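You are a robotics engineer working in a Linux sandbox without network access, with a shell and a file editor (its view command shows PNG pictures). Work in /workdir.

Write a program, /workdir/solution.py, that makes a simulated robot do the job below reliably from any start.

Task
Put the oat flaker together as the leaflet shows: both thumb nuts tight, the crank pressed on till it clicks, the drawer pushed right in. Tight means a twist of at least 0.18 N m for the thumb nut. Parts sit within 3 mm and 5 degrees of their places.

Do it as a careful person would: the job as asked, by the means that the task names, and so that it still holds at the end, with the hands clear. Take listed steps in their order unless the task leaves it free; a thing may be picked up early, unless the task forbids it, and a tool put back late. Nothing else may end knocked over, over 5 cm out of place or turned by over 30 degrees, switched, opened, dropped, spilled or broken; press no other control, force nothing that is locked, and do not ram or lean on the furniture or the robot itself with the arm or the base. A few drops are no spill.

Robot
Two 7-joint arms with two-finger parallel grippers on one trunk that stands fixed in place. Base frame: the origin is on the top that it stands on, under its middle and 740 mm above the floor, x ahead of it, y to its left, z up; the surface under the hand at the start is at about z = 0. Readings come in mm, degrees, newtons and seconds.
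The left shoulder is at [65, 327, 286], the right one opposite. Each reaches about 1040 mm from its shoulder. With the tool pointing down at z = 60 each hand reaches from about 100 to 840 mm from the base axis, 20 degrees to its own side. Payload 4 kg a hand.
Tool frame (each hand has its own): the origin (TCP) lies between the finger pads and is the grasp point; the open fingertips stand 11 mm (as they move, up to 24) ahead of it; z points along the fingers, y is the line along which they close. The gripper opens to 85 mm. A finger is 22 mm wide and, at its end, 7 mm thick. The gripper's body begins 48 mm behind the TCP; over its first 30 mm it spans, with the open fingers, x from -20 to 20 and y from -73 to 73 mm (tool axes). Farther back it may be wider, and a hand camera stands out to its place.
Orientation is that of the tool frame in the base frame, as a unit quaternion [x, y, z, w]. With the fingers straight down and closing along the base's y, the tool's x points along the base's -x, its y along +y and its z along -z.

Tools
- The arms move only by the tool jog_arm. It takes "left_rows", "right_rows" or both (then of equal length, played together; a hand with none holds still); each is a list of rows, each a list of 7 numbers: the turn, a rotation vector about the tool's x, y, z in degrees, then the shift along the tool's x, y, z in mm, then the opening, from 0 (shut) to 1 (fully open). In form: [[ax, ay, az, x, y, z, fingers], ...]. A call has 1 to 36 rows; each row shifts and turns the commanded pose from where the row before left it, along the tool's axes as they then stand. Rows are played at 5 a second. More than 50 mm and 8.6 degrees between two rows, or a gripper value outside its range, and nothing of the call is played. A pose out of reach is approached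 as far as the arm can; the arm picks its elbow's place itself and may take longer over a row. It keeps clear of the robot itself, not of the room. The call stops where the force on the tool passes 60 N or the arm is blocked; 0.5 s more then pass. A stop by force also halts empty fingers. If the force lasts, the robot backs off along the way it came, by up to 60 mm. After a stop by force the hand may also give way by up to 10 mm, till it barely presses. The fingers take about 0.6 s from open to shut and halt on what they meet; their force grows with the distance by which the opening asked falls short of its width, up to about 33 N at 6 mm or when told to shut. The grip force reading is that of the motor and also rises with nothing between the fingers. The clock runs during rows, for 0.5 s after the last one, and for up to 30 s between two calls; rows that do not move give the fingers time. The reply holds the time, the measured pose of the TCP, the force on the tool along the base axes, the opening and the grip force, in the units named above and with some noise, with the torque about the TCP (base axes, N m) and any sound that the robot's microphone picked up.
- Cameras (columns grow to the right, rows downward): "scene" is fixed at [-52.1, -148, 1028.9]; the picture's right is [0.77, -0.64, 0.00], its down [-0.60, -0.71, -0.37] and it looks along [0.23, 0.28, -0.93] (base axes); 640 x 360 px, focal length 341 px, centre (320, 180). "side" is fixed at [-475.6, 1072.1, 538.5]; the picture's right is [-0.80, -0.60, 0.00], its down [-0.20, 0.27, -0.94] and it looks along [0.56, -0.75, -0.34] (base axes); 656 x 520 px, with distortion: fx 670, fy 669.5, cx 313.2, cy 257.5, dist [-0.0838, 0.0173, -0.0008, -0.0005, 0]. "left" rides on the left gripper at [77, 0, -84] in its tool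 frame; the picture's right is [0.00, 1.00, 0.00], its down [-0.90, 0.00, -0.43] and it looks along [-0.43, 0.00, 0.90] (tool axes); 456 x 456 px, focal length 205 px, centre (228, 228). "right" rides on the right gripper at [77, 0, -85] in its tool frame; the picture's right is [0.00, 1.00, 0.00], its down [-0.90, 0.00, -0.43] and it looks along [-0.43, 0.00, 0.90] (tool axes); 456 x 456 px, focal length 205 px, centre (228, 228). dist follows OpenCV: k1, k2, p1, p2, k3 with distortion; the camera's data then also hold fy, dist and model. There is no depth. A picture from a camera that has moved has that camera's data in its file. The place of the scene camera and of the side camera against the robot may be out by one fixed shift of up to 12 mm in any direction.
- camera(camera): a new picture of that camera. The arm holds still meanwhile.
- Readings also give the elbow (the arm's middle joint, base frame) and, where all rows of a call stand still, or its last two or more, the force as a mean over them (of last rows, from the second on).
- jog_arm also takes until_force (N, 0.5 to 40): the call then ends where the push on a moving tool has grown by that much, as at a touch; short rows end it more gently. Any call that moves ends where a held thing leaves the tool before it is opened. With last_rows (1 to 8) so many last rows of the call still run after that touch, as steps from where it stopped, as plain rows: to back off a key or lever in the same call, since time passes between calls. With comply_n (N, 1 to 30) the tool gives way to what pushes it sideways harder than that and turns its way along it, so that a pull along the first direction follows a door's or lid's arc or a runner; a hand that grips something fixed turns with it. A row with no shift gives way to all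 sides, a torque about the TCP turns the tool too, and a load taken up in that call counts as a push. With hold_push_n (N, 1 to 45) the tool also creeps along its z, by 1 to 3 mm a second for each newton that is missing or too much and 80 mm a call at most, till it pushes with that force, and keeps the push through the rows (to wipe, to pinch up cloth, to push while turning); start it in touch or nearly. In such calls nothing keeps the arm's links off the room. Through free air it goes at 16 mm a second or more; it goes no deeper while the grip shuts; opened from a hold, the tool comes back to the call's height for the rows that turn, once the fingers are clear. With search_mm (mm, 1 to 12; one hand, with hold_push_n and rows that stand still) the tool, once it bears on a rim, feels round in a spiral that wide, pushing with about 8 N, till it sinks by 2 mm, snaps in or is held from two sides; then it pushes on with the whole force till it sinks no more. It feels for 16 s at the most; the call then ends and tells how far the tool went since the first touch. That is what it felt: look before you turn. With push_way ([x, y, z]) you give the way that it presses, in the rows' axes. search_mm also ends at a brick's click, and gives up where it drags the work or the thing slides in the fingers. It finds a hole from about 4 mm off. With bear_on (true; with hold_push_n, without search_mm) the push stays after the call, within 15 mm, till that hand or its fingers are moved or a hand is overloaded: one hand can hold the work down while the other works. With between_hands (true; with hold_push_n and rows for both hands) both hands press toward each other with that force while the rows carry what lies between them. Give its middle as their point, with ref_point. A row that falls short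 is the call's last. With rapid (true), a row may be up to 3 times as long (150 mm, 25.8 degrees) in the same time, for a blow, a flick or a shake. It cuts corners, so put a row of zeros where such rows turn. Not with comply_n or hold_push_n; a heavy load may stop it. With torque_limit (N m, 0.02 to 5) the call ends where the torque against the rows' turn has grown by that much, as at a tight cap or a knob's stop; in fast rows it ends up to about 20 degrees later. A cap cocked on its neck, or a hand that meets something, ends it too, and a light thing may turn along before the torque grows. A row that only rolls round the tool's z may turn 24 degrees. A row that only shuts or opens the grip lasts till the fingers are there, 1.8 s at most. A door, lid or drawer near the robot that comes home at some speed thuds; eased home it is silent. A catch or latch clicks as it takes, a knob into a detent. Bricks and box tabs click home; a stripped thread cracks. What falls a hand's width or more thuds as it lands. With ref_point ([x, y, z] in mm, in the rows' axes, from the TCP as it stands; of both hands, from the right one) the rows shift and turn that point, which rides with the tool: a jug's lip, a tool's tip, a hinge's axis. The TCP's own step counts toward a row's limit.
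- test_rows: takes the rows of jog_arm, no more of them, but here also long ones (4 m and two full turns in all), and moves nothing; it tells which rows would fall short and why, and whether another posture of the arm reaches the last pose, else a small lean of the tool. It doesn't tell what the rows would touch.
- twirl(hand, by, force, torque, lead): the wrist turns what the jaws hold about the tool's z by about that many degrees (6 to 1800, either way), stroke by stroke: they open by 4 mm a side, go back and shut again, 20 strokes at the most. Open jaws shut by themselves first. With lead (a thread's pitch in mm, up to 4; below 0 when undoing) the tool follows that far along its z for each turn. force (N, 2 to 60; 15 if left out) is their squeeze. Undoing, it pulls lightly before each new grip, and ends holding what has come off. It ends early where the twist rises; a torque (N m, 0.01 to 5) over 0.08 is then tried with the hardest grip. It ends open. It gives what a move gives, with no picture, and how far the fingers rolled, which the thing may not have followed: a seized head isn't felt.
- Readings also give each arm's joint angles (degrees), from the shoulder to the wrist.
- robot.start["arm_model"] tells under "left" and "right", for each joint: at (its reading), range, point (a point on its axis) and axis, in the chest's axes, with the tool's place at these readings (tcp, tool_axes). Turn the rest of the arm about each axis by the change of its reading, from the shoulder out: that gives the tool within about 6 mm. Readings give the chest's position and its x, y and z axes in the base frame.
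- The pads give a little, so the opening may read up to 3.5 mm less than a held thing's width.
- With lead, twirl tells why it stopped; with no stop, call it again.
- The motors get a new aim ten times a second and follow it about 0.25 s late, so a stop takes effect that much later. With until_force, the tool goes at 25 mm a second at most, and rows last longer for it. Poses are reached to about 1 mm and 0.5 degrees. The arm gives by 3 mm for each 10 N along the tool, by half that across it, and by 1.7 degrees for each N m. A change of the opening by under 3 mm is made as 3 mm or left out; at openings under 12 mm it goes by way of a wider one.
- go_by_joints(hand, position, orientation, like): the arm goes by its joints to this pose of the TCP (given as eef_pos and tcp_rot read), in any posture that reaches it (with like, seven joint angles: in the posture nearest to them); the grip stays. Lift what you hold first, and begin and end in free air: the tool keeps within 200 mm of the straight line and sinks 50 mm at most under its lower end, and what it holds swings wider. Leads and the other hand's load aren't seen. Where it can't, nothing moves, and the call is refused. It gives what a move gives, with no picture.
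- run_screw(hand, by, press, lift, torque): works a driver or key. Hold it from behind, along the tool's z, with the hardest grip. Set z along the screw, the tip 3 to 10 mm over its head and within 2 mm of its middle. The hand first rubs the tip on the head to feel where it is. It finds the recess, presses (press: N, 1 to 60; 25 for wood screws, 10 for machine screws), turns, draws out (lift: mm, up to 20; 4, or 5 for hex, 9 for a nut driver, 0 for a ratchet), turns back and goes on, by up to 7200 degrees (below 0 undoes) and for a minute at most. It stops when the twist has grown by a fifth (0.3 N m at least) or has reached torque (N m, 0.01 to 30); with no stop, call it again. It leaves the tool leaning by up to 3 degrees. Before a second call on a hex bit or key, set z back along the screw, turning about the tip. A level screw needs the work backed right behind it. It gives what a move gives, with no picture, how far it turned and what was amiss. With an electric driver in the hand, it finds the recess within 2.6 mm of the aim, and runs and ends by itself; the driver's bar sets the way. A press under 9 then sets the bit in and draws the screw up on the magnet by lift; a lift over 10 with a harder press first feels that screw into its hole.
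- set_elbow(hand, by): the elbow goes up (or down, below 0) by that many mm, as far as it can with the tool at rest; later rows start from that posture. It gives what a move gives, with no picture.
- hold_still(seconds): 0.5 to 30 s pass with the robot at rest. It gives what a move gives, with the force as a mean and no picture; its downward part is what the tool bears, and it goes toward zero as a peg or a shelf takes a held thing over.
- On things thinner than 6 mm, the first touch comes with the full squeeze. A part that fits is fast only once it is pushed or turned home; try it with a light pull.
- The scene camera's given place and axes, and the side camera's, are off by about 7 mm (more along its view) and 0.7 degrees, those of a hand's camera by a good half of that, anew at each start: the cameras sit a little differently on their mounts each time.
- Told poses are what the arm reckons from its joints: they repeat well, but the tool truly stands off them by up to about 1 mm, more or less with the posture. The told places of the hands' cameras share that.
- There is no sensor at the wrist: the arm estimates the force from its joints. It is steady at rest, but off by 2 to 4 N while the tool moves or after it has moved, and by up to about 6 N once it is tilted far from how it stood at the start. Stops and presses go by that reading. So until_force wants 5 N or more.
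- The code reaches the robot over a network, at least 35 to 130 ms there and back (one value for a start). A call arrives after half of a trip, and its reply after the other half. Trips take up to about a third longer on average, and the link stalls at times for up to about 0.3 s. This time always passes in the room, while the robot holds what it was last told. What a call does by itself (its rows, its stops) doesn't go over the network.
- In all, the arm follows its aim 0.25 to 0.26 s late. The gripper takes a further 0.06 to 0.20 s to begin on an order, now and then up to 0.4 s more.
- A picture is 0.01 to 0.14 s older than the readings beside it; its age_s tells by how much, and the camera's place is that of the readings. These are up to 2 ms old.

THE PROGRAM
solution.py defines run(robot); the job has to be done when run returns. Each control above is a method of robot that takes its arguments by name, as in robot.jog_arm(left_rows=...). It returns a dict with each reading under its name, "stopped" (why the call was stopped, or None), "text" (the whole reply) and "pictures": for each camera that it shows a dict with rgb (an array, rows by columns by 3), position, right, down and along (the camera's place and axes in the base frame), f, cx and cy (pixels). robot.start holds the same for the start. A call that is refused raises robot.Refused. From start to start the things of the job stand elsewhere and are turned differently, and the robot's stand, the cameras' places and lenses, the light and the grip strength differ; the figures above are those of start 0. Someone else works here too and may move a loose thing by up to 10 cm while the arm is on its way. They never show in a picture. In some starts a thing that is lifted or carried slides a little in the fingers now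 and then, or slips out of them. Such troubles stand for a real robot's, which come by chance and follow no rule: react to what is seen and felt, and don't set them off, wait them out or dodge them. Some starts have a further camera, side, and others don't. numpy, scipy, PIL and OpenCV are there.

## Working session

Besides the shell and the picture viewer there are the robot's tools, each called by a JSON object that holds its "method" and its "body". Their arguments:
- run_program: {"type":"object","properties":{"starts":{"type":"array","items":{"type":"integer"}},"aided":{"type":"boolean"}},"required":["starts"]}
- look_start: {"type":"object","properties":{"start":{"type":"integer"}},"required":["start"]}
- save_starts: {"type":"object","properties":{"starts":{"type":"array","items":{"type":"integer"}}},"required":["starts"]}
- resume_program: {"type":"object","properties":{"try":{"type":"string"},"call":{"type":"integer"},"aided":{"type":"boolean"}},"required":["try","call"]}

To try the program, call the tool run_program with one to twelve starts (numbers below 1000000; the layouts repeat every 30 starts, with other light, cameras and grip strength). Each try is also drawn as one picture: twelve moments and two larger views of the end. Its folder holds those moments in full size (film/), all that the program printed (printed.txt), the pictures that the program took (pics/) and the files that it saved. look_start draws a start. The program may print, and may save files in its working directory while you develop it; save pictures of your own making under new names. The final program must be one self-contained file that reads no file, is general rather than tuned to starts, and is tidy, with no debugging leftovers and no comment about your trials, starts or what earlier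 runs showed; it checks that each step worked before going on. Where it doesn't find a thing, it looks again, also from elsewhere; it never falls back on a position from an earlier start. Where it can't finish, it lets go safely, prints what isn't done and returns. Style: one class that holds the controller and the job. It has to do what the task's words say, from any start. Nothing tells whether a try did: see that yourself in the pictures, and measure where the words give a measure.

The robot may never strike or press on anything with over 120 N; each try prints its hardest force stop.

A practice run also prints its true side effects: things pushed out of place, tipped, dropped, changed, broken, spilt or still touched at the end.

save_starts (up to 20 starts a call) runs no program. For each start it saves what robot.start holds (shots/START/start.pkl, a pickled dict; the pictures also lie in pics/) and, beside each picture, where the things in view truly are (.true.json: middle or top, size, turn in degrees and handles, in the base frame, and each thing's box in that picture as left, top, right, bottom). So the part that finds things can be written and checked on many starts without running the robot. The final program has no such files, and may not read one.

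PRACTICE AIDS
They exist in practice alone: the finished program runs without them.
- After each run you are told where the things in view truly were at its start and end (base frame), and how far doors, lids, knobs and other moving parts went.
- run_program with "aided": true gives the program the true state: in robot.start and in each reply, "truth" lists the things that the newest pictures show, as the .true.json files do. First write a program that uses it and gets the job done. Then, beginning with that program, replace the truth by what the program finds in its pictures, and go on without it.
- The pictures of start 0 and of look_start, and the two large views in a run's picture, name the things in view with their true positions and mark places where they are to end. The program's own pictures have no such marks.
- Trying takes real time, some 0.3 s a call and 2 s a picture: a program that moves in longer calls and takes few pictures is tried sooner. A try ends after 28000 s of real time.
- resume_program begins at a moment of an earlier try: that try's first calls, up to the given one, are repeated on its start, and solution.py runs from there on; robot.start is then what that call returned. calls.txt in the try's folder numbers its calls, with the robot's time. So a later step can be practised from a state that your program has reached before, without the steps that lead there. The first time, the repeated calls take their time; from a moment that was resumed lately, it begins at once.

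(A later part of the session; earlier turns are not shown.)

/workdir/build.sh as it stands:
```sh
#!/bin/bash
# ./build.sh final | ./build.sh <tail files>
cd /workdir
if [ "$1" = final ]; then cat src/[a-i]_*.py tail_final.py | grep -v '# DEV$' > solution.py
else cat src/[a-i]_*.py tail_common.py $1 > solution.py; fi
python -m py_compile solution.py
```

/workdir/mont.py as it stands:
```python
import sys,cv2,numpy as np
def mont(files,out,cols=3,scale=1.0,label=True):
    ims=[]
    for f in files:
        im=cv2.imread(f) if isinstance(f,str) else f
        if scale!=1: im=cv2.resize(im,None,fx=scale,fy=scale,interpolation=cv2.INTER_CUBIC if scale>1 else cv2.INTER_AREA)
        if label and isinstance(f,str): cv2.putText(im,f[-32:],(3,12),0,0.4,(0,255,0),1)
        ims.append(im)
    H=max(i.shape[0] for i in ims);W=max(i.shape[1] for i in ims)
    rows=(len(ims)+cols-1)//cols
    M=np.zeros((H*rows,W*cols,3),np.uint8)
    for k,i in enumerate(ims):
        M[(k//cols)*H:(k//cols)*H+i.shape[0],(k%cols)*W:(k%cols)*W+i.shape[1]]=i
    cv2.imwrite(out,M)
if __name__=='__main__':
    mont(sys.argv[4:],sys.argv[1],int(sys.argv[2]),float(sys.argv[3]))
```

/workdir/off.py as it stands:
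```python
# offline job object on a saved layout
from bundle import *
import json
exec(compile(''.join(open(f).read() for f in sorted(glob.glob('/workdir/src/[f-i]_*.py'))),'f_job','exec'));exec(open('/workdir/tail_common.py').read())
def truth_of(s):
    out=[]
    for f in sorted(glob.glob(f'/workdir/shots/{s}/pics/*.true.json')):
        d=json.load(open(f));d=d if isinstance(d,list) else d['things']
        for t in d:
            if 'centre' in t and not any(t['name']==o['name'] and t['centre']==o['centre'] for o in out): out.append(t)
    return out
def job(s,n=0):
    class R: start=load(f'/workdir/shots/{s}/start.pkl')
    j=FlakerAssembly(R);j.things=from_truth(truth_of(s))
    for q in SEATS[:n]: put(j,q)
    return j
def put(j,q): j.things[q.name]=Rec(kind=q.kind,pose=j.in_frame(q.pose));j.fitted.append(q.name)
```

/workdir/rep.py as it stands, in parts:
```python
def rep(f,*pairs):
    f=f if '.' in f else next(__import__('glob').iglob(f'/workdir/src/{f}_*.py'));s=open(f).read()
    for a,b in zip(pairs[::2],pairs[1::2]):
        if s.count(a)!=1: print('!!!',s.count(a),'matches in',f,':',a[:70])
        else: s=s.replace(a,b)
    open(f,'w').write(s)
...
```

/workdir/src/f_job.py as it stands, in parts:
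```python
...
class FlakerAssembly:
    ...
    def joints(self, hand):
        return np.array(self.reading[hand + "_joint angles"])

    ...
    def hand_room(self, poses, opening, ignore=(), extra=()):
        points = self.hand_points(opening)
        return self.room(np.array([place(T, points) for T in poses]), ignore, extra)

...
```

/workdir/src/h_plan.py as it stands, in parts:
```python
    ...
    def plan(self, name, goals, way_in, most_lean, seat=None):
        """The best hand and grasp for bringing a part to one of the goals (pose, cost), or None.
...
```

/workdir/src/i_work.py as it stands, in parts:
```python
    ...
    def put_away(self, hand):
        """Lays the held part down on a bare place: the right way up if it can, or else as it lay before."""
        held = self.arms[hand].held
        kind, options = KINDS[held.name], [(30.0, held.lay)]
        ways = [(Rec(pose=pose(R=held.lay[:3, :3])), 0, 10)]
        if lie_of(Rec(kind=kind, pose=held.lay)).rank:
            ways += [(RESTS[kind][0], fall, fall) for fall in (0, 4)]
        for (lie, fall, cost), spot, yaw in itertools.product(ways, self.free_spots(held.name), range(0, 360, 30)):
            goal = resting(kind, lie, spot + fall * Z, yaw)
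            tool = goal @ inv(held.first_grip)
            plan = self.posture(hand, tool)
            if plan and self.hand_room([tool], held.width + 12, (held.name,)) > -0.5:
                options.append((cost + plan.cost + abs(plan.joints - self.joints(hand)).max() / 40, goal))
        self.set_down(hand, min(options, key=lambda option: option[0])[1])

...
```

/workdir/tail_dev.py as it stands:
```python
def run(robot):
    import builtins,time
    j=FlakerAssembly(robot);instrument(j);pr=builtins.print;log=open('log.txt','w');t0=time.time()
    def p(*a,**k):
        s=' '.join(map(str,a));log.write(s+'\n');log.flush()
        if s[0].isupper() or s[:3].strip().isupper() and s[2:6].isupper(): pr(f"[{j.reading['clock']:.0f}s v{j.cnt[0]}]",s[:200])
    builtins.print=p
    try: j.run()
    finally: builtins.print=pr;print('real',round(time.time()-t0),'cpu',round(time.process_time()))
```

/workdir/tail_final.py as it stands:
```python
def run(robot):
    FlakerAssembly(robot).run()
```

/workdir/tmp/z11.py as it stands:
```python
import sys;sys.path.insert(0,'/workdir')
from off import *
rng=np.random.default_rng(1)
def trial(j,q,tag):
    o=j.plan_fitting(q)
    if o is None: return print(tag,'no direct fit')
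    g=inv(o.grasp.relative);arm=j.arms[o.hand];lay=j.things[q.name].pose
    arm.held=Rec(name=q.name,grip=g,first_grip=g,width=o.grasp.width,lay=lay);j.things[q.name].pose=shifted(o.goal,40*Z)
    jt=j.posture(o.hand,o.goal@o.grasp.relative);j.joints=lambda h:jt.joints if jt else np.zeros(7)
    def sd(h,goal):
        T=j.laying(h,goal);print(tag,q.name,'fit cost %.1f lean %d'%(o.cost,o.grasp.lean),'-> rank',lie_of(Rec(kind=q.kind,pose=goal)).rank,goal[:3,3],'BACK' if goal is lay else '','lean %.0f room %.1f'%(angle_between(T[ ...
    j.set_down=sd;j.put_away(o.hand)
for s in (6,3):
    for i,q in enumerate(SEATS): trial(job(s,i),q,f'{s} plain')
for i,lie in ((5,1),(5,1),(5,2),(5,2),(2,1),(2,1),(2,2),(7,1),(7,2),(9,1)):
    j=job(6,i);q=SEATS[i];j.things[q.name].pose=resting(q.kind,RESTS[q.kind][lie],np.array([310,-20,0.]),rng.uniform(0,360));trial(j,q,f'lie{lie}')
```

```bash
cd /workdir && cat src/f_job.py
```

```text
# ---------------------------------------------------------------- the controller and the job

class Trouble(Exception):
    """A step did not work out."""


POINTING_DOWN = np.diag([-1.0, 1.0, -1.0])
CAMERA_PLACE, CAMERA_LEAN = (77, 0, -84), 25.5
# Where the left camera looks over the table from (x, y, z, azimuth, lean); the right one mirrors it.
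SURVEY = [(220, 270, 480, 0, 60), (220, 400, 400, 20, 25), (480, 100, 400, 90, 25), (400, 300, 400, 150, 25),
          (220, 130, 400, 190, 25), (340, 440, 400, 270, 25)]
REACH_LOW, REACH_HIGH = (-60, -600), (740, 660)
BOARDS = ("one board", "other board")
KINDS = {seat.name: seat.kind for seat in SEATS} | dict.fromkeys(BOARDS, "board")
SEARCH_ORDER = (*BOARDS, "drawer", "hopper", "cover", "long roller", "short roller", "crank",
                "left block", "right block", "left nut", "right nut")
# The heights of what a thing may lie on: the table, a board or its rests, and the frame's own ledges.
FLOORS = {"board": (0,), "cover": (0, 8, 18), "short roller": (0, 9), "long roller": (0, 9)}
FRAME_FLOORS = (BASE_TOP, 82, 106, 118, 122, 134, 140)
PITCH, NUT_TORQUE = 1.25, 0.3
FRAME_LIFT = 12
FIRM_GRIP = 12  # by so much the opening asked falls short of a held part's width
TOLERANCE = 2.5
MOST_GOES = 15
# Ways to open round a part: (opening to spare, least room beside the fingers, cost).
SQUEEZES = ((22, 1.5, 0), (15, 1.5, 0), (9, 1.5, 0), (9, 0.3, 4), (6, 0.3, 5), (9, -1, 8), (6, -1, 9))
JOINT_ROOM = np.array([168, 120, 168, 143, 168, 112, 168])


class FlakerAssembly:
    def __init__(self, robot):
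        self.robot = robot
        self.reading = robot.start
        self.things = {}
        self.arms = {hand: self.make_arm(hand) for hand in HANDS}
        self.skins = {}
        self.fitted = []  # the parts that have entered their seats,
        self.home = set()  # those seen to be fully home,
        self.secured = set()  # and those that a tight nut holds
        self.usual_scores = {}
        self.colours = {}
        self.failed_poses = []
        self.alarms = []
        self.setbacks = 0
        self.clicked = False
        self.hand = "left"

    def make_arm(self, hand):
        model = self.robot.start["arm_model"][hand]
        sign = np.sign(model["axis"][0][2])
        chest = np.array(self.robot.start["chest position"])
        return Rec(hand=hand, side=1 if hand == "left" else -1, shoulder=chest + model["point"][0] * (X + Y),
                   signs=np.array([sign, 1, -sign, 1, -sign, 1, -sign]), aim=self.tool(hand),
                   opening=FULL_OPENING, mount=np.eye(4), held=None, parked=False)

    # ------------------------------------------------------------ readings and plain moves

    def tool(self, hand):
        return pose(self.reading[hand + "_eef_pos"], Rotation.from_quat(self.reading[hand + "_tcp_rot"]).as_matrix())

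    def joints(self, hand):
        return np.array(self.reading[hand + "_joint angles"])

    def width(self, hand):
        return self.reading[hand + "_grip_width"]

    def force(self, hand):
        return np.array(self.reading[hand + "_force"])

    def other(self, hand):
        return HANDS[hand == "left"]

    def ask(self, control, **arguments):
        try:
            return getattr(self.robot, control)(**arguments)
        except self.robot.Refused as refusal:
            raise Trouble(str(refusal)) from refusal

    def call(self, control, **arguments):
        """Runs a control that gives readings, and listens for a click; returns why it was stopped, if it was."""
        self.reading = self.ask(control, **arguments)
        heard = [line for line in self.reading["text"].splitlines() if line.startswith("heard")]
        self.clicked |= any("snap" in line or "click" in line for line in heard)
        if heard: print("  sound", heard, self.reading.get("heard"))  # DEV
        return self.reading["stopped"]

    def rows(self, hand, path):
        """The rows that lead the commanded pose along a path."""
        arm = self.arms[hand]
        steps = [inv(a) @ b for a, b in zip([arm.aim] + path, path)]
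        fingers = float(np.clip(arm.opening / FULL_OPENING, 0, 1))
        return [[*rotvec(s[:3, :3]).tolist(), *s[:3, 3].tolist(), fingers] for s in steps]

    def follow(self, hand, path, **options):
        """Plays a path of poses; returns why it was stopped, if it was."""
        arm = self.arms[hand]
        arm.parked = False
        for first in range(0, len(path), 36):
            piece = path[first:first + 36]
            stopped = self.call("jog_arm", **{hand + "_rows": self.rows(hand, piece)}, **options)
            here = self.tool(hand)
            if stopped and "on the row's line" in stopped:
                passed = [T for a, b in zip([arm.aim] + piece, piece) for T in between(a, b, 0.25, 0.25)]
                arm.aim = min(passed, key=lambda T: sum(apart(T, here)))
            else:
                arm.aim = piece[-1]
            shift, twist = apart(arm.aim, here)
            if shift > 2.5 or twist > 1.5 or "hold_push_n" in options:
                arm.aim = here
            elif not options:
                arm.aim = nudged(arm.aim, 0.15 * gap(arm.aim, here))
            self.check_grip(hand)
            if stopped and "left the tool" in stopped:
                return self.follow(hand, path[first + int(np.argmin([sum(apart(T, here)) for T in piece])):], **options)
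            if stopped:
                return stopped
        return None

    def check_grip(self, hand):
        """Keeps track of a held part; if it is gone, opens the fingers so that they do not snag it."""
        arm = self.arms[hand]
        held = arm.held
        if held:
            self.things[held.name].pose = self.tool(hand) @ held.grip
            if "left the tool" in (self.reading["stopped"] or "") or self.width(hand) < (held.width + arm.opening) / 2:
                print("  slip", self.reading["stopped"], self.width(hand), self.tool(hand)[:3, 3])  # DEV
                arm.held = None
                self.set_fingers(hand, held.width + 8)
                raise Trouble(f"the {held.name} slipped out of the fingers")

    def glide(self, hand, goal, step=30.0, **options):
        """Moves in a straight line."""
        return self.follow(hand, between(self.arms[hand].aim, goal, step, min(8.0, step)), **options)

    def set_fingers(self, hand, opening):
        self.arms[hand].opening = min(opening, FULL_OPENING)
        self.follow(hand, [self.arms[hand].aim] * 3)

    def reaches(self, hand, path):
        rows = self.rows(hand, path[::-1][::len(path) // 36 + 1][::-1])
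        answer = self.ask("test_rows", **{hand + "_rows": rows})["text"]
        if "fall short" in answer: print("  reach", hand, path[-1][:3, 3], path[-1][:3, 2], len(rows), answer)  # DEV
        return "fall short" not in answer

    # ------------------------------------------------------------ room to move

    def posture(self, hand, T):
        """The easiest joint angles for a tool pose and their cost, or None."""
        arm = self.arms[hand]
        joints, elbows, wrist = postures(arm, T)
        if not len(joints) or (abs(wrist[1]) > 620 and wrist[2] < 260):
            return None
        cost = (np.maximum(abs(joints) - (JOINT_ROOM - (40, 30, 40, 12, 40, 20, 40)), 0)
                / (25, 20, 25, 8, 25, 15, 25)) ** 2
        cost = cost.sum(1) + (np.tile(SWIVELS, 4) / 0.6) ** 2 + (joints[:, 2] / 110) ** 2 + (joints[:, 4] / 110) ** 2
        cost += (np.maximum(55 - joints[:, 3], 0) / 12) ** 2 + (max(40 - wrist[0], 0) / 80) ** 2
        cost[(abs(joints) > JOINT_ROOM).any(1)] = np.inf
        t = np.linspace(0, 1, 6)[:, None, None]
        hand_points = np.vstack([np.linspace(wrist, T[:3, 3] - 50 * T[:3, 2], 6), place(T, (50, 0, -95))])
        links = np.concatenate([elbows + t * (wrist - elbows), np.repeat(hand_points[:, None], len(elbows), 1)])
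        idle = self.arms[self.other(hand)].shoulder
        posts = TRUNK + [(idle, idle + UPPER_ARM * Z, 82)]
        posts += [(a.shoulder * (X + Y), a.shoulder, 55) for a in self.arms.values()]
        spare = np.min([line_distance(links, a, b).min(0) - width for a, b, width in posts], 0) - 57
        cost += np.where(spare > 0, (np.maximum(25 - spare, 0) / 12) ** 2, np.inf)
        best = np.argmin(cost)
        return Rec(joints=joints[best], cost=cost[best]) if np.isfinite(cost[best]) else None

    def hand_points(self, opening):
        key = int(round(opening))
        if key not in self.skins:
            solids = gripper_solids(key)
            wrist = np.vstack([circle(-z * Z, Z, 48, 12)[0] for z in range(200, 360, 20)])
            self.skins[key] = np.vstack([skin(solids[:6], 7), skin(solids[6:], 16), wrist])
        return self.skins[key]

    def room(self, points, ignore=(), extra=()):
        """The least distance of some points from the table and the known things."""
        points = points.reshape(-1, 3)
        least = points[:, 2].min()
        for thing in [t for name, t in self.things.items() if name not in ignore] + list(extra):
            form = SHAPES[thing.kind]
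            local = place(inv(thing.pose), points)
            near = ((local > form.corners.min(0) - 25) & (local < form.corners.max(0) + 25)).all(1)
            if near.any():
                least = min(least, clearance(form.body, local[near]).min())
        for arm in self.arms.values():
            least = min(least, line_distance(points, arm.shoulder * (X + Y), arm.shoulder).min() - 60)
        return min(least, 25.0)

    def hand_room(self, poses, opening, ignore=(), extra=()):
        points = self.hand_points(opening)
        return self.room(np.array([place(T, points) for T in poses]), ignore, extra)

    def rise_over_loose_things(self, points, ignore):
        """How far some points must rise to pass over the loose things, even ones that were shifted unseen."""
        rise = 40 - points[:, 2].min()
        for name in {seat.name for seat in SEATS} & set(self.things) - set(self.fitted) - set(ignore):
            part = corners(KINDS[name], self.things[name].pose)
            near = np.linalg.norm((points - part.mean(0))[:, :2], axis=1) < 130
            if near.any():
                rise = max(rise, part[:, 2].max() + 10 - points[near, 2].min())
        return rise

    def route(self, hand, start, goal, swing=0.0):
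        """A path to the goal that keeps as low over the things as is safe, or None."""
        arm = self.arms[hand]
        points, ignore = self.hand_points(self.width(hand)), ()
        if arm.held:
            ignore = (arm.held.name,)
            points = np.vstack([points, place(arm.held.grip, SHAPES[self.things[arm.held.name].kind].points[::3])])
        ends = [(T, self.room(place(T, points), ignore)) for T in (start, goal)]
        line, heights = sweep(start, goal, swing), []
        for T in line:
            need = min(16, *(room - 1.5 + 0.3 * level_distance(T[:, 3], end[:, 3]) for end, room in ends))
            lowest = min(start[2, 3], goal[2, 3]) if arm.held else T[2, 3]
            if len(line) > 3:
                lowest = max(lowest, T[2, 3] + self.rise_over_loose_things(place(T, points), ignore))
            clear, again = itertools.tee(h for h in np.arange(lowest, max(lowest + 60, 420), 12)
                                         if self.room(place(raised(T, h), points), ignore) >= need)
            handy = (h for h in clear if self.posture(hand, raised(T, h)))
            heights.append(next(itertools.chain(handy, again if arm.held else ()), None))
            if heights[-1] is None:
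                return None
        if any(h > T[2, 3] + 1 for h, T in zip(heights, line)) or arm.held:
            heights = np.r_[heights[0], heights, heights[-1]]
            heights = np.max([heights[:-2], heights[1:-1], heights[2:]], 0)
            heights[0], heights[-1] = max(heights[0], start[2, 3]), max(heights[-1], goal[2, 3])
            heights = np.minimum(np.maximum.accumulate(heights), np.maximum.accumulate(heights[::-1])[::-1])
        stops = [start] + [raised(T, h) for T, h in zip(line, heights)] + [goal]
        legs = [(a, b) for a, b in zip(stops, stops[1:]) if sum(apart(a, b)) > 0.01]
        return [T for a, b in legs for T in between(a, b, 32, 8.3)] or [goal]

    def travel(self, hand, goal):
        """Brings the hand to a pose in free air."""
        arm = self.arms[hand]
        plan = self.posture(hand, goal)
        if plan is None:
            raise Trouble("a pose is out of reach")
        change = (plan.joints - self.joints(hand)) * arm.signs
        if arm.held or abs(change[[0, 2, 4]]).max() < 110:
            path = self.route(hand, arm.aim, goal, change[::2] @ (1, 1, -1, -1))
            if path and self.reaches(hand, path):
                self.arrive(hand, path)
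                if arm.held or abs(plan.joints - self.joints(hand)).max() < 75:
                    return
        if arm.held: print("  gbj held", hand, self.joints(hand), plan.joints)  # DEV
        self.go_by_joints(hand, goal)

    def arrive(self, hand, path):
        stopped = self.follow(hand, path)
        if stopped:
            raise Trouble(stopped)
        shift, twist = apart(self.tool(hand), path[-1])
        if shift > 6 or twist > 3:
            raise Trouble(f"the {hand} hand fell short of a pose")

    def go_by_joints(self, hand, goal):
        """Rises, changes the arm's posture high over the table, and comes down to the goal."""
        arm = self.arms[hand]
        if arm.aim[2, 3] < 330:
            self.glide(hand, shifted(arm.aim, (340 - arm.aim[2, 3]) * Z))
        reason = "there is no way to a pose"
        into_the_open = unit(np.subtract((400, 150 * arm.side, goal[2, 3]), goal[:3, 3]))
        upright = turn(unit(np.cross(goal[:3, 2], -Z)), angle_between(goal[:3, 2], -Z)) @ goal[:3, :3]
        for R, back, height in itertools.product((goal[:3, :3], upright), (0, 100, 200), (380, 330)):
            above = pose(raised(goal, max(height, goal[2, 3]))[:3, 3] + back * into_the_open, R)
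            plan = self.posture(hand, above)
            path = plan and self.route(hand, above, goal)
            if not path:
                continue
            try:
                stopped = self.call("go_by_joints", hand=hand, position=above[:3, 3].tolist(),
                                    orientation=Rotation.from_matrix(R).as_quat().tolist(), like=plan.joints.tolist())
            except Trouble as refusal:
                reason = str(refusal)
                print("  refused", reason)  # DEV
                continue
            arm.parked = False
            arm.aim = self.tool(hand) if stopped else above
            self.check_grip(hand)
            if stopped:
                raise Trouble(stopped)
            if not self.reaches(hand, path):
                raise Trouble("the way down is out of reach")
            return self.arrive(hand, path)
        raise Trouble(reason)

    def park(self, hand):
        arm = self.arms[hand]
        if not arm.parked:
            self.travel(hand, pose((280, 580 * arm.side, 400), turn(Z, 110 * arm.side) @ POINTING_DOWN))
            arm.parked = True

    def use(self, hand):
        """Makes a hand the working one and gets the other out of its way."""
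        self.hand = hand
        self.park(self.other(hand))
        return self.arms[hand]

    def open_wide(self, hand):
        if self.arms[hand].opening < FULL_OPENING and not self.arms[hand].held:
            self.set_fingers(hand, FULL_OPENING)
```

```bash
cd /workdir && cat rep.py && python - <<'E'
from rep import *
rep('i', """            if plan and self.hand_room([tool], held.width + 12, (held.name,)) > -0.5:
                options.append((cost + plan.cost + abs(plan.joints - self.joints(hand)).max() / 40, goal))
""", """            squeeze = max(-self.hand_room([tool], held.width + 12, (held.name,)), 0) if plan else np.inf
            if squeeze < 2:
                options.append((cost + 4 * squeeze + plan.cost + abs(plan.joints - self.joints(hand)).max() / 40, goal))
""")
E
./build.sh tail_dev.py && time python tmp/z11.py
```

```text
def rep(f,*pairs):
    f=f if '.' in f else next(__import__('glob').iglob(f'/workdir/src/{f}_*.py'));s=open(f).read()
    for a,b in zip(pairs[::2],pairs[1::2]):
        if s.count(a)!=1: print('!!!',s.count(a),'matches in',f,':',a[:70])
        else: s=s.replace(a,b)
    open(f,'w').write(s)
def fn(f,name,new):
    "replace (or delete) a whole def"
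    import re
    f=next(__import__('glob').iglob(f'/workdir/src/{f}_*.py'));s=open(f).read()
    m=re.search(r'^( *)def '+name+r'\(.*\n(?:(?:\1 .*)?\n)*',s,re.M)
    if not m: return print('!!! no def',name)
    tail=m.group(0)[len(m.group(0).rstrip('\n')):]
    open(f,'w').write(s[:m.start()]+(new.strip('\n')+tail if new else '')+s[m.end():])
6 plain short roller fit cost 0.3 lean 0 -> rank 0 [280. -80.  18.]  lean 0 room 11.8
6 plain long roller fit cost 1.1 lean 0 -> rank 0 [278.78 -66.1   18.  ]  lean 12 room 8.4
6 plain left block fit cost 1.6 lean -20 -> rank 0 [300.  -80.   17.5]  lean 20 room 19.2
6 plain right block fit cost 0.5 lean 0 -> rank 0 [300.  -80.   17.5]  lean 0 room 19.2
6 plain cover fit cost 4.7 lean 10 -> rank 0 [242. 379.  18.] BACK lean 10 room 7.7
6 plain left nut fit cost 0.7 lean -10 -> rank 0 [440. -80.   0.]  lean 10 room 6.3
6 plain right nut fit cost 0.3 lean 0 -> rank 0 [440. -80.   0.]  lean 0 room 6.3
6 plain hopper fit cost 0.2 lean 0 -> rank 0 [460. -80.   0.]  lean 0 room 25.0
6 plain crank fit cost 2.9 lean 20 -> rank 0 [523.6  -73.16  10.95]  lean 20 room 3.4
6 plain drawer fit cost 2.5 lean -20 -> rank 0 [488.17 -85.51   0.  ]  lean 20 room 25.0
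3 plain short roller fit cost 0.7 lean 0 -> rank 0 [ 280. -120.   18.]  lean 12 room 5.4
3 plain long roller fit cost 1.4 lean 0 -> rank 0 [ 280.   -106.05   18.  ]  lean 12 room 8.4
3 plain left block fit cost 1.5 lean -20 -> rank 0 [ 280.  -120.    17.5]  lean 20 room 19.2
3 plain right block fit cost 0.4 lean 0 -> rank 0 [ 280.  -120.    17.5]  lean 0 room 19.2
3 plain cover fit cost 4.3 lean 10 -> rank 0 [218. 372.  18.] BACK lean 10 room 7.7
3 plain left nut fit cost 1.6 lean -20 -> rank 0 [ 500. -140.    0.]  lean 20 room 6.2
3 plain right nut fit cost 0.6 lean -10 -> rank 0 [ 500. -140.    0.]  lean 10 room 6.3
3 plain hopper fit cost 0.2 lean 0 -> rank 0 [500. -80.   0.]  lean 0 room 25.0
3 plain crank fit cost 3.5 lean 20 -> rank 0 [ 531.7  -110.71   10.95]  lean 20 room 3.4
3 plain drawer fit cost 6.4 lean -10 -> rank 0 [ 248.78 -124.47    0.  ]  lean 10 room 25.0
lie1 no direct fit
lie1 left nut fit cost 7.3 lean -45 -> rank 0 [340. -80.   4.]  lean 45 room 0.4
lie2 left nut fit cost 1.5 lean -20 -> rank 0 [440. -80.   0.]  lean 20 room 5.5
lie2 left nut fit cost 1.8 lean -10 -> rank 0 [440. -80.   0.]  lean 30 room 3.2
lie1 no direct fit
lie1 no direct fit
lie2 no direct fit
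lie1 no direct fit
lie2 no direct fit
lie1 no direct fit
real	0m8.634s
user	0m10.911s
sys	0m0.076s
```

```bash
cd /workdir && ./build.sh final && python lint.py; awk 'length>120' solution.py; grep -n "DEV\|truth\|print(" solution.py; cp solution.py tmp/final_v4.py; rm -rf tmp/src_v4; cp -r src tmp/src_v4; df -h /workdir | tail -1; free -m
```

```text
unused def __init__
unused method __init__
1718:            print(f"Setback with the frame: {trouble}")
1973:                print(f"Setback with the {seat.name}: {trouble}")
1981:                print(f"Looking again: {trouble}")
1991:                print(f"While withdrawing: {trouble}")
1999:            print("The oat flaker is assembled.")
2001:            print(f"Stopped: {trouble}. Not done: {', '.join(seat.name for seat in self.to_do())}.")
/dev/vda        252G   12G   71G  14% /
               total        used        free      shared  buff/cache   available
Mem:            3984         398        3407          13         444        3586
Swap:              0           0           0
```

{"method": "run_program", "body": {"starts": [280,281,282,283,284,285,286,287,288,289], "aided": false}}

```text
start 280: the program ran to its end; ended at 2712 s after 1189 calls; force stops 0; side effects: flaker nut on the floor; picture: runs/048_start280/film.png
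truly, at the start (base frame, mm): oat flaker frame middle [298.0, 75.0, 78.0], turned -102.0 degrees; short roller middle [383.0, 355.0, 28.0], turned -4.0 degrees; long roller middle [322.0, 345.0, 28.0], turned -4.0 degrees; bearing block middle [250.0, 235.0, 23.0], turned 81.0 degrees; bearing block middle [422.0, 237.0, 19.0], turned 62.0 degrees; roller cover middle [261.0, 353.0, 21.0], turned -94.0 degrees; oat hopper middle [348.0, -278.0, 48.0], turned -93.0 degrees; oat drawer middle [226.0, -373.0, 31.0], turned 177.0 degrees; thumb nut middle [226.0, -263.0, 17.0], turned -93.0 degrees; thumb nut middle [286.0, -266.0, 17.0], turned -93.0 degrees; flaker crank middle [327.0, -381.0, 19.0], turned -98.0 degrees; oat flaker leaflet middle [605.0, 199.0, 133.0], turned -95.0 degrees; roller board middle [321.0, 314.0, 16.0], turned -94.0 degrees; hopper board middle [283.0, -341.0, 9.0], turned -93.0 degrees
truly, at the end (base frame, mm): oat flaker frame middle [298.0, 75.0, 78.0], turned -102.0 degrees; short roller middle [335.0, 67.0, 100.0], turned -12.0 degrees; long roller middle [296.0, 61.0, 100.0], turned -12.0 degrees; bearing block middle [327.0, 112.0, 119.0], turned 78.0 degrees; bearing block middle [308.0, 30.0, 119.0], turned 78.0 degrees; roller cover middle [316.0, 71.0, 137.0], turned -102.0 degrees; oat hopper middle [348.0, -278.0, 48.0], turned -93.0 degrees; oat drawer middle [226.0, -373.0, 31.0], turned 177.0 degrees; thumb nut middle [1057.0, -96.0, -721.0], turned 45.0 degrees; thumb nut middle [326.0, 112.0, 148.0], turned -116.0 degrees; flaker crank middle [327.0, -381.0, 19.0], turned -98.0 degrees
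truly, parts that move: arepa press lid turns from 0 (shut) to 110 (open) degrees: 110 at the start, 110 to 110 on the way, 110 at the end
Setback with the left nut: the left block seems to have left its seat
Setback with the left block: the left nut slipped out of the fingers
Setback with the left nut: the left nut is not where it was
Setback with the right nut: the right nut is not where it was
Setback with the right nut: there is no way to take hold of the right nut
Setback with the right nut: the right nut is nowhere to be seen
Setback with the right nut: the right nut is nowhere to be seen
Setback with the right nut: the right nut is nowhere to be seen
Setback with the right nut: the right nut is nowhere to be seen
Setback with the right nut: the right nut is nowhere to be seen
Setback with the right nut: there is no way to take hold of the right nut
Setback with the right nut: the right nut is not where it was
Setback with the right nut: the right nut is not where it was
Setback with the right nut: the right nut is nowhere to be seen
Setback with the right nut: the right nut is nowhere to be seen
Setback with the right nut: the right nut is nowhere to be seen
Setback with the right nut: the right nut is nowhere to be seen
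Setback with the right nut: the right nut is nowhere to be seen
Stopped: the right nut could not be fitted. Not done: right nut, hopper, crank, drawer.

start 281: the program ran to its end; ended at 1168 s after 486 calls; force stops 0; side effects: none; picture: runs/048_start281/film.png
truly, at the start (base frame, mm): oat flaker frame middle [260.0, 183.0, 78.0], turned -84.0 degrees; short roller middle [331.0, 470.0, 28.0], turned -2.0 degrees; long roller middle [270.0, 457.0, 28.0], turned -2.0 degrees; bearing block middle [220.0, 350.0, 23.0], turned -92.0 degrees; bearing block middle [370.0, 294.0, 15.0], turned -89.0 degrees; roller cover middle [209.0, 464.0, 21.0], turned -92.0 degrees; oat hopper middle [285.0, 24.0, 39.0], turned -147.0 degrees; oat drawer middle [207.0, -272.0, 31.0], turned -178.0 degrees; thumb nut middle [199.0, -162.0, 17.0], turned -88.0 degrees; thumb nut middle [259.0, -160.0, 17.0], turned -88.0 degrees; flaker crank middle [308.0, -272.0, 19.0], turned -94.0 degrees; oat flaker leaflet middle [540.0, 320.0, 133.0], turned -89.0 degrees; roller board middle [270.0, 427.0, 16.0], turned -92.0 degrees; hopper board middle [261.0, -235.0, 9.0], turned -88.0 degrees
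truly, at the end (base frame, mm): oat flaker frame middle [260.0, 183.0, 78.0], turned -84.0 degrees; short roller middle [298.0, 188.0, 100.0], turned 6.0 degrees; long roller middle [263.0, 170.0, 100.0], turned -174.0 degrees; bearing block middle [275.0, 228.0, 119.0], turned -84.0 degrees; bearing block middle [285.0, 144.0, 119.0], turned -84.0 degrees; roller cover middle [281.0, 185.0, 137.0], turned 96.0 degrees; oat hopper middle [280.0, 185.0, 171.0], turned -143.0 degrees; oat drawer middle [267.0, 185.0, 37.0], turned -84.0 degrees; thumb nut middle [284.0, 143.0, 148.0], turned -33.0 degrees; thumb nut middle [276.0, 227.0, 148.0], turned -157.0 degrees; flaker crank middle [270.0, 90.0, 70.0], turned 6.0 degrees; roller board middle [269.0, 427.0, 16.0], turned -92.0 degrees
The oat flaker is assembled.

start 282: the program ran to its end; ended at 1133 s after 469 calls; force stops 0; side effects: none; picture: runs/048_start282/film.png
truly, at the start (base frame, mm): oat flaker frame middle [343.0, 91.0, 78.0], turned -101.0 degrees; short roller middle [417.0, 387.0, 28.0], turned -3.0 degrees; long roller middle [357.0, 376.0, 28.0], turned -3.0 degrees; bearing block middle [265.0, 273.0, 23.0], turned 121.0 degrees; bearing block middle [494.0, 421.0, 15.0], turned 40.0 degrees; roller cover middle [296.0, 383.0, 21.0], turned -93.0 degrees; oat hopper middle [447.0, -100.0, 39.0], turned 73.0 degrees; oat drawer middle [247.0, -335.0, 31.0], turned 177.0 degrees; thumb nut middle [248.0, -225.0, 17.0], turned -93.0 degrees; thumb nut middle [308.0, -228.0, 17.0], turned -93.0 degrees; flaker crank middle [347.0, -344.0, 19.0], turned -99.0 degrees; oat flaker leaflet middle [633.0, 199.0, 133.0], turned -93.0 degrees; roller board middle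 [356.0, 345.0, 16.0], turned -93.0 degrees; hopper board middle [304.0, -303.0, 9.0], turned -93.0 degrees
truly, at the end (base frame, mm): oat flaker frame middle [345.0, 93.0, 78.0], turned -100.0 degrees; short roller middle [382.0, 86.0, 100.0], turned -10.0 degrees; long roller middle [344.0, 80.0, 100.0], turned 170.0 degrees; bearing block middle [372.0, 131.0, 119.0], turned 80.0 degrees; bearing block middle [357.0, 49.0, 119.0], turned -100.0 degrees; roller cover middle [364.0, 90.0, 137.0], turned -100.0 degrees; oat hopper middle [364.0, 90.0, 171.0], turned 96.0 degrees; oat drawer middle [352.0, 90.0, 37.0], turned -101.0 degrees; thumb nut middle [357.0, 48.0, 148.0], turned -146.0 degrees; thumb nut middle [372.0, 131.0, 148.0], turned -32.0 degrees; flaker crank middle [329.0, 1.0, 70.0], turned -10.0 degrees
The oat flaker is assembled.

start 283: the program ran to its end; ended at 1396 s after 583 calls; force stops 0; side effects: none; picture: runs/048_start283/film.png
truly, at the start (base frame, mm): oat flaker frame middle [314.0, 111.0, 78.0], turned -82.0 degrees; short roller middle [364.0, 376.0, 28.0], turned -2.0 degrees; long roller middle [303.0, 364.0, 28.0], turned -2.0 degrees; bearing block middle [203.0, 258.0, 19.0], turned -78.0 degrees; bearing block middle [447.0, 270.0, 15.0], turned -4.0 degrees; roller cover middle [242.0, 370.0, 21.0], turned -92.0 degrees; oat hopper middle [436.0, -360.0, 39.0], turned -170.0 degrees; oat drawer middle [204.0, -334.0, 31.0], turned -180.0 degrees; thumb nut middle [199.0, -224.0, 17.0], turned -90.0 degrees; thumb nut middle [259.0, -224.0, 17.0], turned -90.0 degrees; flaker crank middle [305.0, -337.0, 19.0], turned -95.0 degrees; oat flaker leaflet middle [557.0, 269.0, 133.0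], turned -93.0 degrees; roller board middle [303.0, 333.0, 16.0], turned -92.0 degrees; hopper board middle [259.0, -299.0, 9.0], turned -90.0 degrees
truly, at the end (base frame, mm): oat flaker frame middle [314.0, 111.0, 78.0], turned -82.0 degrees; short roller middle [352.0, 115.0, 100.0], turned 8.0 degrees; long roller middle [317.0, 98.0, 100.0], turned -172.0 degrees; bearing block middle [328.0, 155.0, 119.0], turned -82.0 degrees; bearing block middle [339.0, 73.0, 119.0], turned 98.0 degrees; roller cover middle [333.0, 113.0, 137.0], turned -82.0 degrees; oat hopper middle [334.0, 114.0, 171.0], turned -74.0 degrees; oat drawer middle [321.0, 112.0, 37.0], turned -82.0 degrees; thumb nut middle [328.0, 155.0, 148.0], turned -4.0 degrees; thumb nut middle [339.0, 72.0, 148.0], turned -134.0 degrees; flaker crank middle [329.0, 19.0, 70.0], turned 8.0 degrees
Setback with the left nut: the left nut slipped out of the fingers
Setback with the crank: the crank slipped out of the fingers
The oat flaker is assembled.

start 284: the program ran to its end; ended at 1267 s after 533 calls; force stops 0; side effects: none; picture: runs/048_start284/film.png
truly, at the start (base frame, mm): oat flaker frame middle [287.0, 85.0, 78.0], turned -109.0 degrees; short roller middle [375.0, 354.0, 28.0], turned -3.0 degrees; long roller middle [315.0, 343.0, 28.0], turned -3.0 degrees; bearing block middle [263.0, 236.0, 23.0], turned -93.0 degrees; bearing block middle [468.0, 336.0, 15.0], turned 175.0 degrees; roller cover middle [254.0, 350.0, 21.0], turned -93.0 degrees; oat hopper middle [424.0, -356.0, 39.0], turned -63.0 degrees; oat drawer middle [207.0, -369.0, 31.0], turned 177.0 degrees; thumb nut middle [207.0, -259.0, 17.0], turned -93.0 degrees; thumb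 nut middle [267.0, -261.0, 17.0], turned -93.0 degrees; flaker crank middle [308.0, -377.0, 19.0], turned -98.0 degrees; oat flaker leaflet middle [604.0, 211.0, 133.0], turned -93.0 degrees; roller board middle [314.0, 312.0, 16.0], turned -93.0 degrees; hopper board middle [264.0, -336.0, 9.0], turned -93.0 degrees
truly, at the end (base frame, mm): oat flaker frame middle [288.0, 87.0, 78.0], turned -108.0 degrees; short roller middle [325.0, 76.0, 100.0], turned -18.0 degrees; long roller middle [285.0, 75.0, 100.0], turned 162.0 degrees; bearing block middle [294.0, 41.0, 119.0], turned -108.0 degrees; bearing block middle [320.0, 121.0, 119.0], turned 71.0 degrees; roller cover middle [307.0, 81.0, 137.0], turned -109.0 degrees; oat hopper middle [307.0, 81.0, 171.0], turned -48.0 degrees; oat drawer middle [295.0, 84.0, 37.0], turned -109.0 degrees; thumb nut middle [320.0, 121.0, 148.0], turned -156.0 degrees; thumb nut middle [294.0, 41.0, 148.0], turned -34.0 degrees; flaker crank middle [258.0, -1.0, 70.0], turned -18.0 degrees
Setback with the crank: the crank is not where it was
Setback with the crank: the right hand met something
The oat flaker is assembled.

start 285: the program ran to its end; ended at 1196 s after 474 calls; force stops 0; side effects: none; picture: runs/048_start285/film.png
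truly, at the start (base frame, mm): oat flaker frame middle [355.0, 121.0, 78.0], turned -95.0 degrees; short roller middle [379.0, 387.0, 28.0], turned -3.0 degrees; long roller middle [318.0, 377.0, 28.0], turned -3.0 degrees; bearing block middle [266.0, 271.0, 23.0], turned -93.0 degrees; bearing block middle [389.0, 272.0, 23.0], turned -107.0 degrees; roller cover middle [257.0, 384.0, 21.0], turned -93.0 degrees; oat hopper middle [380.0, -31.0, 39.0], turned -17.0 degrees; oat drawer middle [200.0, -287.0, 31.0], turned -178.0 degrees; thumb nut middle [191.0, -177.0, 17.0], turned -88.0 degrees; thumb nut middle [251.0, -175.0, 17.0], turned -88.0 degrees; flaker crank middle [301.0, -286.0, 19.0], turned -93.0 degrees; oat flaker leaflet middle [574.0, 226.0, 133.0], turned -96.0 degrees; roller board middle [317.0, 346.0, 16.0], turned -93.0 degrees
truly, at the end (base frame, mm): oat flaker frame middle [357.0, 124.0, 78.0], turned -94.0 degrees; short roller middle [396.0, 122.0, 100.0], turned -4.0 degrees; long roller middle [358.0, 111.0, 100.0], turned 176.0 degrees; bearing block middle [381.0, 165.0, 119.0], turned -94.0 degrees; bearing block middle [374.0, 81.0, 119.0], turned -94.0 degrees; roller cover middle [377.0, 122.0, 137.0], turned -94.0 degrees; oat hopper middle [377.0, 123.0, 171.0], turned -20.0 degrees; oat drawer middle [365.0, 123.0, 37.0], turned -94.0 degrees; thumb nut middle [380.0, 164.0, 148.0], turned -23.0 degrees; thumb nut middle [374.0, 81.0, 148.0], turned -139.0 degrees; flaker crank middle [351.0, 30.0, 70.0], turned -4.0 degrees; dish cloth middle [187.0, 871.0, 162.0], its own corners [[114.0, 944.0, 161.0], [114.0, 940.0, 163.0], [265.0, 932.0, 162.0], [264.0, 933.0, 161.0]], 52% lying open; arepa press middle [428.0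, 885.0, 180.0], turned -93.0 degrees
The oat flaker is assembled.

start 286: the program ran to its end; ended at 1254 s after 503 calls; force stops 0; side effects: none; picture: runs/048_start286/film.png
truly, at the start (base frame, mm): oat flaker frame middle [304.0, 98.0, 78.0], turned -94.0 degrees; short roller middle [385.0, 360.0, 28.0], turned 0.0 degrees; long roller middle [325.0, 345.0, 28.0], turned 0.0 degrees; bearing block middle [444.0, 330.0, 15.0], turned -21.0 degrees; bearing block middle [463.0, 180.0, 15.0], turned -26.0 degrees; roller cover middle [264.0, 349.0, 21.0], turned -90.0 degrees; oat hopper middle [580.0, -101.0, 39.0], turned -139.0 degrees; oat drawer middle [252.0, -373.0, 31.0], turned -179.0 degrees; thumb nut middle [245.0, -263.0, 17.0], turned -89.0 degrees; thumb nut middle [305.0, -262.0, 17.0], turned -89.0 degrees; flaker crank middle [353.0, -374.0, 19.0], turned -94.0 degrees; oat flaker leaflet middle [596.0, 231.0, 133.0], turned -90.0 degrees; roller board middle [326.0, 314.0, 16.0], turned -90.0 degrees; hopper board middle [306.0, -337.0, 9.0], turned -89.0 degrees
truly, at the end (base frame, mm): oat flaker frame middle [305.0, 98.0, 78.0], turned -94.0 degrees; short roller middle [343.0, 96.0, 100.0], turned -4.0 degrees; long roller middle [305.0, 85.0, 100.0], turned 176.0 degrees; bearing block middle [328.0, 139.0, 119.0], turned -94.0 degrees; bearing block middle [322.0, 55.0, 119.0], turned -94.0 degrees; roller cover middle [324.0, 98.0, 137.0], turned -94.0 degrees; oat hopper middle [324.0, 97.0, 171.0], turned -79.0 degrees; oat drawer middle [312.0, 98.0, 37.0], turned -94.0 degrees; thumb nut middle [321.0, 55.0, 148.0], turned -13.0 degrees; thumb nut middle [328.0, 139.0, 148.0], turned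 11.0 degrees; flaker crank middle [299.0, 5.0, 70.0], turned -4.0 degrees; arepa press middle [403.0, 860.0, 180.0], turned -90.0 degrees; arepa press lid middle [573.0, 861.0, 330.0], turned to 110.0 degrees (shut 0.0, open 110.0)
truly, parts that move: arepa press lid turns from 0 (shut) to 110 (open) degrees: 110 at the start, 110 to 110 on the way, 110 at the end
Setback with the drawer: the drawer is not where it was
The oat flaker is assembled.

start 287: the program ran to its end; ended at 1264 s after 554 calls; force stops 0; side effects: none; picture: runs/048_start287/film.png
truly, at the start (base frame, mm): oat flaker frame middle [355.0, 68.0, 78.0], turned -87.0 degrees; short roller middle [399.0, 344.0, 28.0], turned -1.0 degrees; long roller middle [339.0, 331.0, 28.0], turned -1.0 degrees; bearing block middle [455.0, 330.0, 15.0], turned -8.0 degrees; bearing block middle [421.0, 234.0, 23.0], turned -171.0 degrees; roller cover middle [277.0, 336.0, 21.0], turned -91.0 degrees; oat hopper middle [420.0, -92.0, 39.0], turned 74.0 degrees; oat drawer middle [248.0, -383.0, 31.0], turned 179.0 degrees; thumb nut middle [246.0, -273.0, 17.0], turned -91.0 degrees; thumb nut middle [306.0, -274.0, 17.0], turned -91.0 degrees; flaker crank middle [349.0, -388.0, 19.0], turned -97.0 degrees; oat flaker leaflet middle [588.0, 169.0, 133.0], turned -92.0 degrees; hopper board middle [304.0, -349.0, 9.0], turned -91.0 degrees; roller board middle [339.0, 300.0, 16.0], turned -91.0 degrees
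truly, at the end (base frame, mm): oat flaker frame middle [355.0, 70.0, 78.0], turned -88.0 degrees; short roller middle [393.0, 70.0, 100.0], turned 2.0 degrees; long roller middle [357.0, 57.0, 100.0], turned -178.0 degrees; bearing block middle [376.0, 29.0, 119.0], turned -88.0 degrees; bearing block middle [372.0, 113.0, 119.0], turned 92.0 degrees; roller cover middle [374.0, 71.0, 137.0], turned -88.0 degrees; oat hopper middle [374.0, 71.0, 171.0], turned 77.0 degrees; oat drawer middle [362.0, 70.0, 37.0], turned -88.0 degrees; thumb nut middle [373.0, 113.0, 148.0], turned -131.0 degrees; thumb nut middle [376.0, 29.0, 148.0], turned -6.0 degrees; flaker crank middle [359.0, -24.0, 70.0], turned 2.0 degrees
Setback with the left nut: the left nut slipped out of the fingers
Setback with the crank: the crank slipped out of the fingers
Setback with the drawer: the drawer is not where it was
The oat flaker is assembled.

start 288: the program ran to its end; ended at 1186 s after 481 calls; force stops 0; side effects: none; picture: runs/048_start288/film.png
truly, at the start (base frame, mm): oat flaker frame middle [315.0, 45.0, 78.0], turned -97.0 degrees; short roller middle [409.0, 316.0, 28.0], turned -7.0 degrees; long roller middle [348.0, 309.0, 28.0], turned -7.0 degrees; bearing block middle [206.0, -89.0, 15.0], turned 168.0 degrees; bearing block middle [484.0, 324.0, 15.0], turned -171.0 degrees; roller cover middle [288.0, 320.0, 21.0], turned -97.0 degrees; oat hopper middle [485.0, -111.0, 39.0], turned -108.0 degrees; oat drawer middle [183.0, -389.0, 31.0], turned 177.0 degrees; thumb nut middle [185.0, -279.0, 17.0], turned -93.0 degrees; thumb nut middle [245.0, -283.0, 17.0], turned -93.0 degrees; flaker crank middle [284.0, -399.0, 19.0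], turned -99.0 degrees; oat flaker leaflet middle [601.0, 177.0, 133.0], turned -96.0 degrees; roller board middle [345.0, 278.0, 16.0], turned -97.0 degrees; hopper board middle [240.0, -358.0, 9.0], turned -93.0 degrees
truly, at the end (base frame, mm): oat flaker frame middle [316.0, 47.0, 78.0], turned -97.0 degrees; short roller middle [354.0, 41.0, 100.0], turned -7.0 degrees; long roller middle [316.0, 34.0, 100.0], turned 173.0 degrees; bearing block middle [331.0, 4.0, 119.0], turned 83.0 degrees; bearing block middle [340.0, 87.0, 119.0], turned 83.0 degrees; roller cover middle [336.0, 45.0, 137.0], turned -97.0 degrees; oat hopper middle [336.0, 44.0, 171.0], turned -81.0 degrees; oat drawer middle [323.0, 45.0, 37.0], turned -97.0 degrees; thumb nut middle [331.0, 3.0, 148.0], turned -87.0 degrees; thumb nut middle [341.0, 86.0, 148.0], turned 3.0 degrees; flaker crank middle [305.0, -46.0, 70.0], turned -7.0 degrees
truly, parts that move: arepa press lid turns from 0 (shut) to 110 (open) degrees: 110 at the start, 110 to 110 on the way, 110 at the end
The oat flaker is assembled.

start 289: the program ran to its end; ended at 1205 s after 483 calls; force stops 0; side effects: none; picture: runs/048_start289/film.png
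truly, at the start (base frame, mm): oat flaker frame middle [298.0, 51.0, 78.0], turned -92.0 degrees; short roller middle [352.0, 319.0, 28.0], turned 3.0 degrees; long roller middle [293.0, 301.0, 28.0], turned 3.0 degrees; bearing block middle [252.0, 190.0, 23.0], turned -87.0 degrees; bearing block middle [472.0, -89.0, 15.0], turned 17.0 degrees; roller cover middle [231.0, 302.0, 21.0], turned -87.0 degrees; oat hopper middle [481.0, -370.0, 39.0], turned -19.0 degrees; oat drawer middle [258.0, -418.0, 31.0], turned -177.0 degrees; thumb nut middle [247.0, -308.0, 17.0], turned -87.0 degrees; thumb nut middle [306.0, -305.0, 17.0], turned -87.0 degrees; flaker crank middle [359.0, -415.0, 19.0], turned -92.0 degrees; oat flaker leaflet middle [554.0, 200.0, 133.0], turned -79.0 degrees; hopper board middle [311.0, -380.0, 9.0], turned -87.0 degrees; roller board middle [295.0, 270.0, 16.0], turned -87.0 degrees
truly, at the end (base frame, mm): oat flaker frame middle [298.0, 51.0, 78.0], turned -92.0 degrees; short roller middle [336.0, 49.0, 100.0], turned -2.0 degrees; long roller middle [299.0, 38.0, 100.0], turned 178.0 degrees; bearing block middle [320.0, 93.0, 119.0], turned -92.0 degrees; bearing block middle [317.0, 9.0, 119.0], turned 88.0 degrees; roller cover middle [318.0, 50.0, 137.0], turned -92.0 degrees; oat hopper middle [318.0, 50.0, 171.0], turned 96.0 degrees; oat drawer middle [305.0, 49.0, 37.0], turned -92.0 degrees; thumb nut middle [316.0, 8.0, 148.0], turned -102.0 degrees; thumb nut middle [320.0, 92.0, 148.0], turned -104.0 degrees; flaker crank middle [296.0, -42.0, 70.0], turned -2.0 degrees; arepa press middle [346.0, 819.0, 180.0], turned -87.0 degrees; arepa press lid middle [516.0, 828.0, 330.0], turned to 110.0 degrees (shut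 0.0, open 110.0); hopper board middle [311.0, -380.0, 9.0], turned -87.0 degrees
truly, parts that move: arepa press lid turns from 0 (shut) to 110 (open) degrees: 110 at the start, 110 to 110 on the way, 110 at the end
The oat flaker is assembled.
```

```bash
cd /workdir && cat around.py && ls runs/048_start280 && cat runs/048_start280/printed.txt | head -8 && grep -n "left the tool" runs/048_start280/calls.txt | cut -c1-300; head -5 runs/048_start280/calls.txt | cut -c1-300
```

```text
# around.py run k before after : montage of the pictures round the k-th hold_still (setback)
import sys,glob,os,json
from mont import mont
run='runs/'+sys.argv[1];L=[l.split() for l in open(run+'/calls.txt')]
P=[f for f in sorted(glob.glob(run+'/pics/*.png'),key=lambda f:int(os.path.basename(f).split('_')[0])) if not os.path.basename(f).startswith('000_')]
H=[i for i,l in enumerate(L) if l[3]=='hold_still'];print([L[i][:2] for i in H])
out=[]
for k in sys.argv[2].split(','):
    i=H[int(k)];n=sum(l[3]=='camera' for l in L[:i]);out+=P[n-int(sys.argv[3]):n+int(sys.argv[4])]
    print(' '.join(f'{l[0]}:{l[1]}:{l[3][:3]}' for l in L[i-14:i+8]))
for f in out: print(f[-14:],json.load(open(f[:-4]+'.json'))['position'])
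mont(out,'tmp/m.png',4,0.8)
calls.txt
film
film.png
pics
printed.txt
solution.py
Setback with the left nut: the left block seems to have left its seat
Setback with the left block: the left nut slipped out of the fingers
Setback with the left nut: the left nut is not where it was
Setback with the right nut: the right nut is not where it was
Setback with the right nut: there is no way to take hold of the right nut
Setback with the right nut: the right nut is nowhere to be seen
Setback with the right nut: the right nut is nowhere to be seen
Setback with the right nut: the right nut is nowhere to be seen
1 0.1 s test_rows
2 4.7 s jog_arm
3 4.8 s test_rows
4 8.3 s jog_arm
5 16.6 s go_by_joints
```

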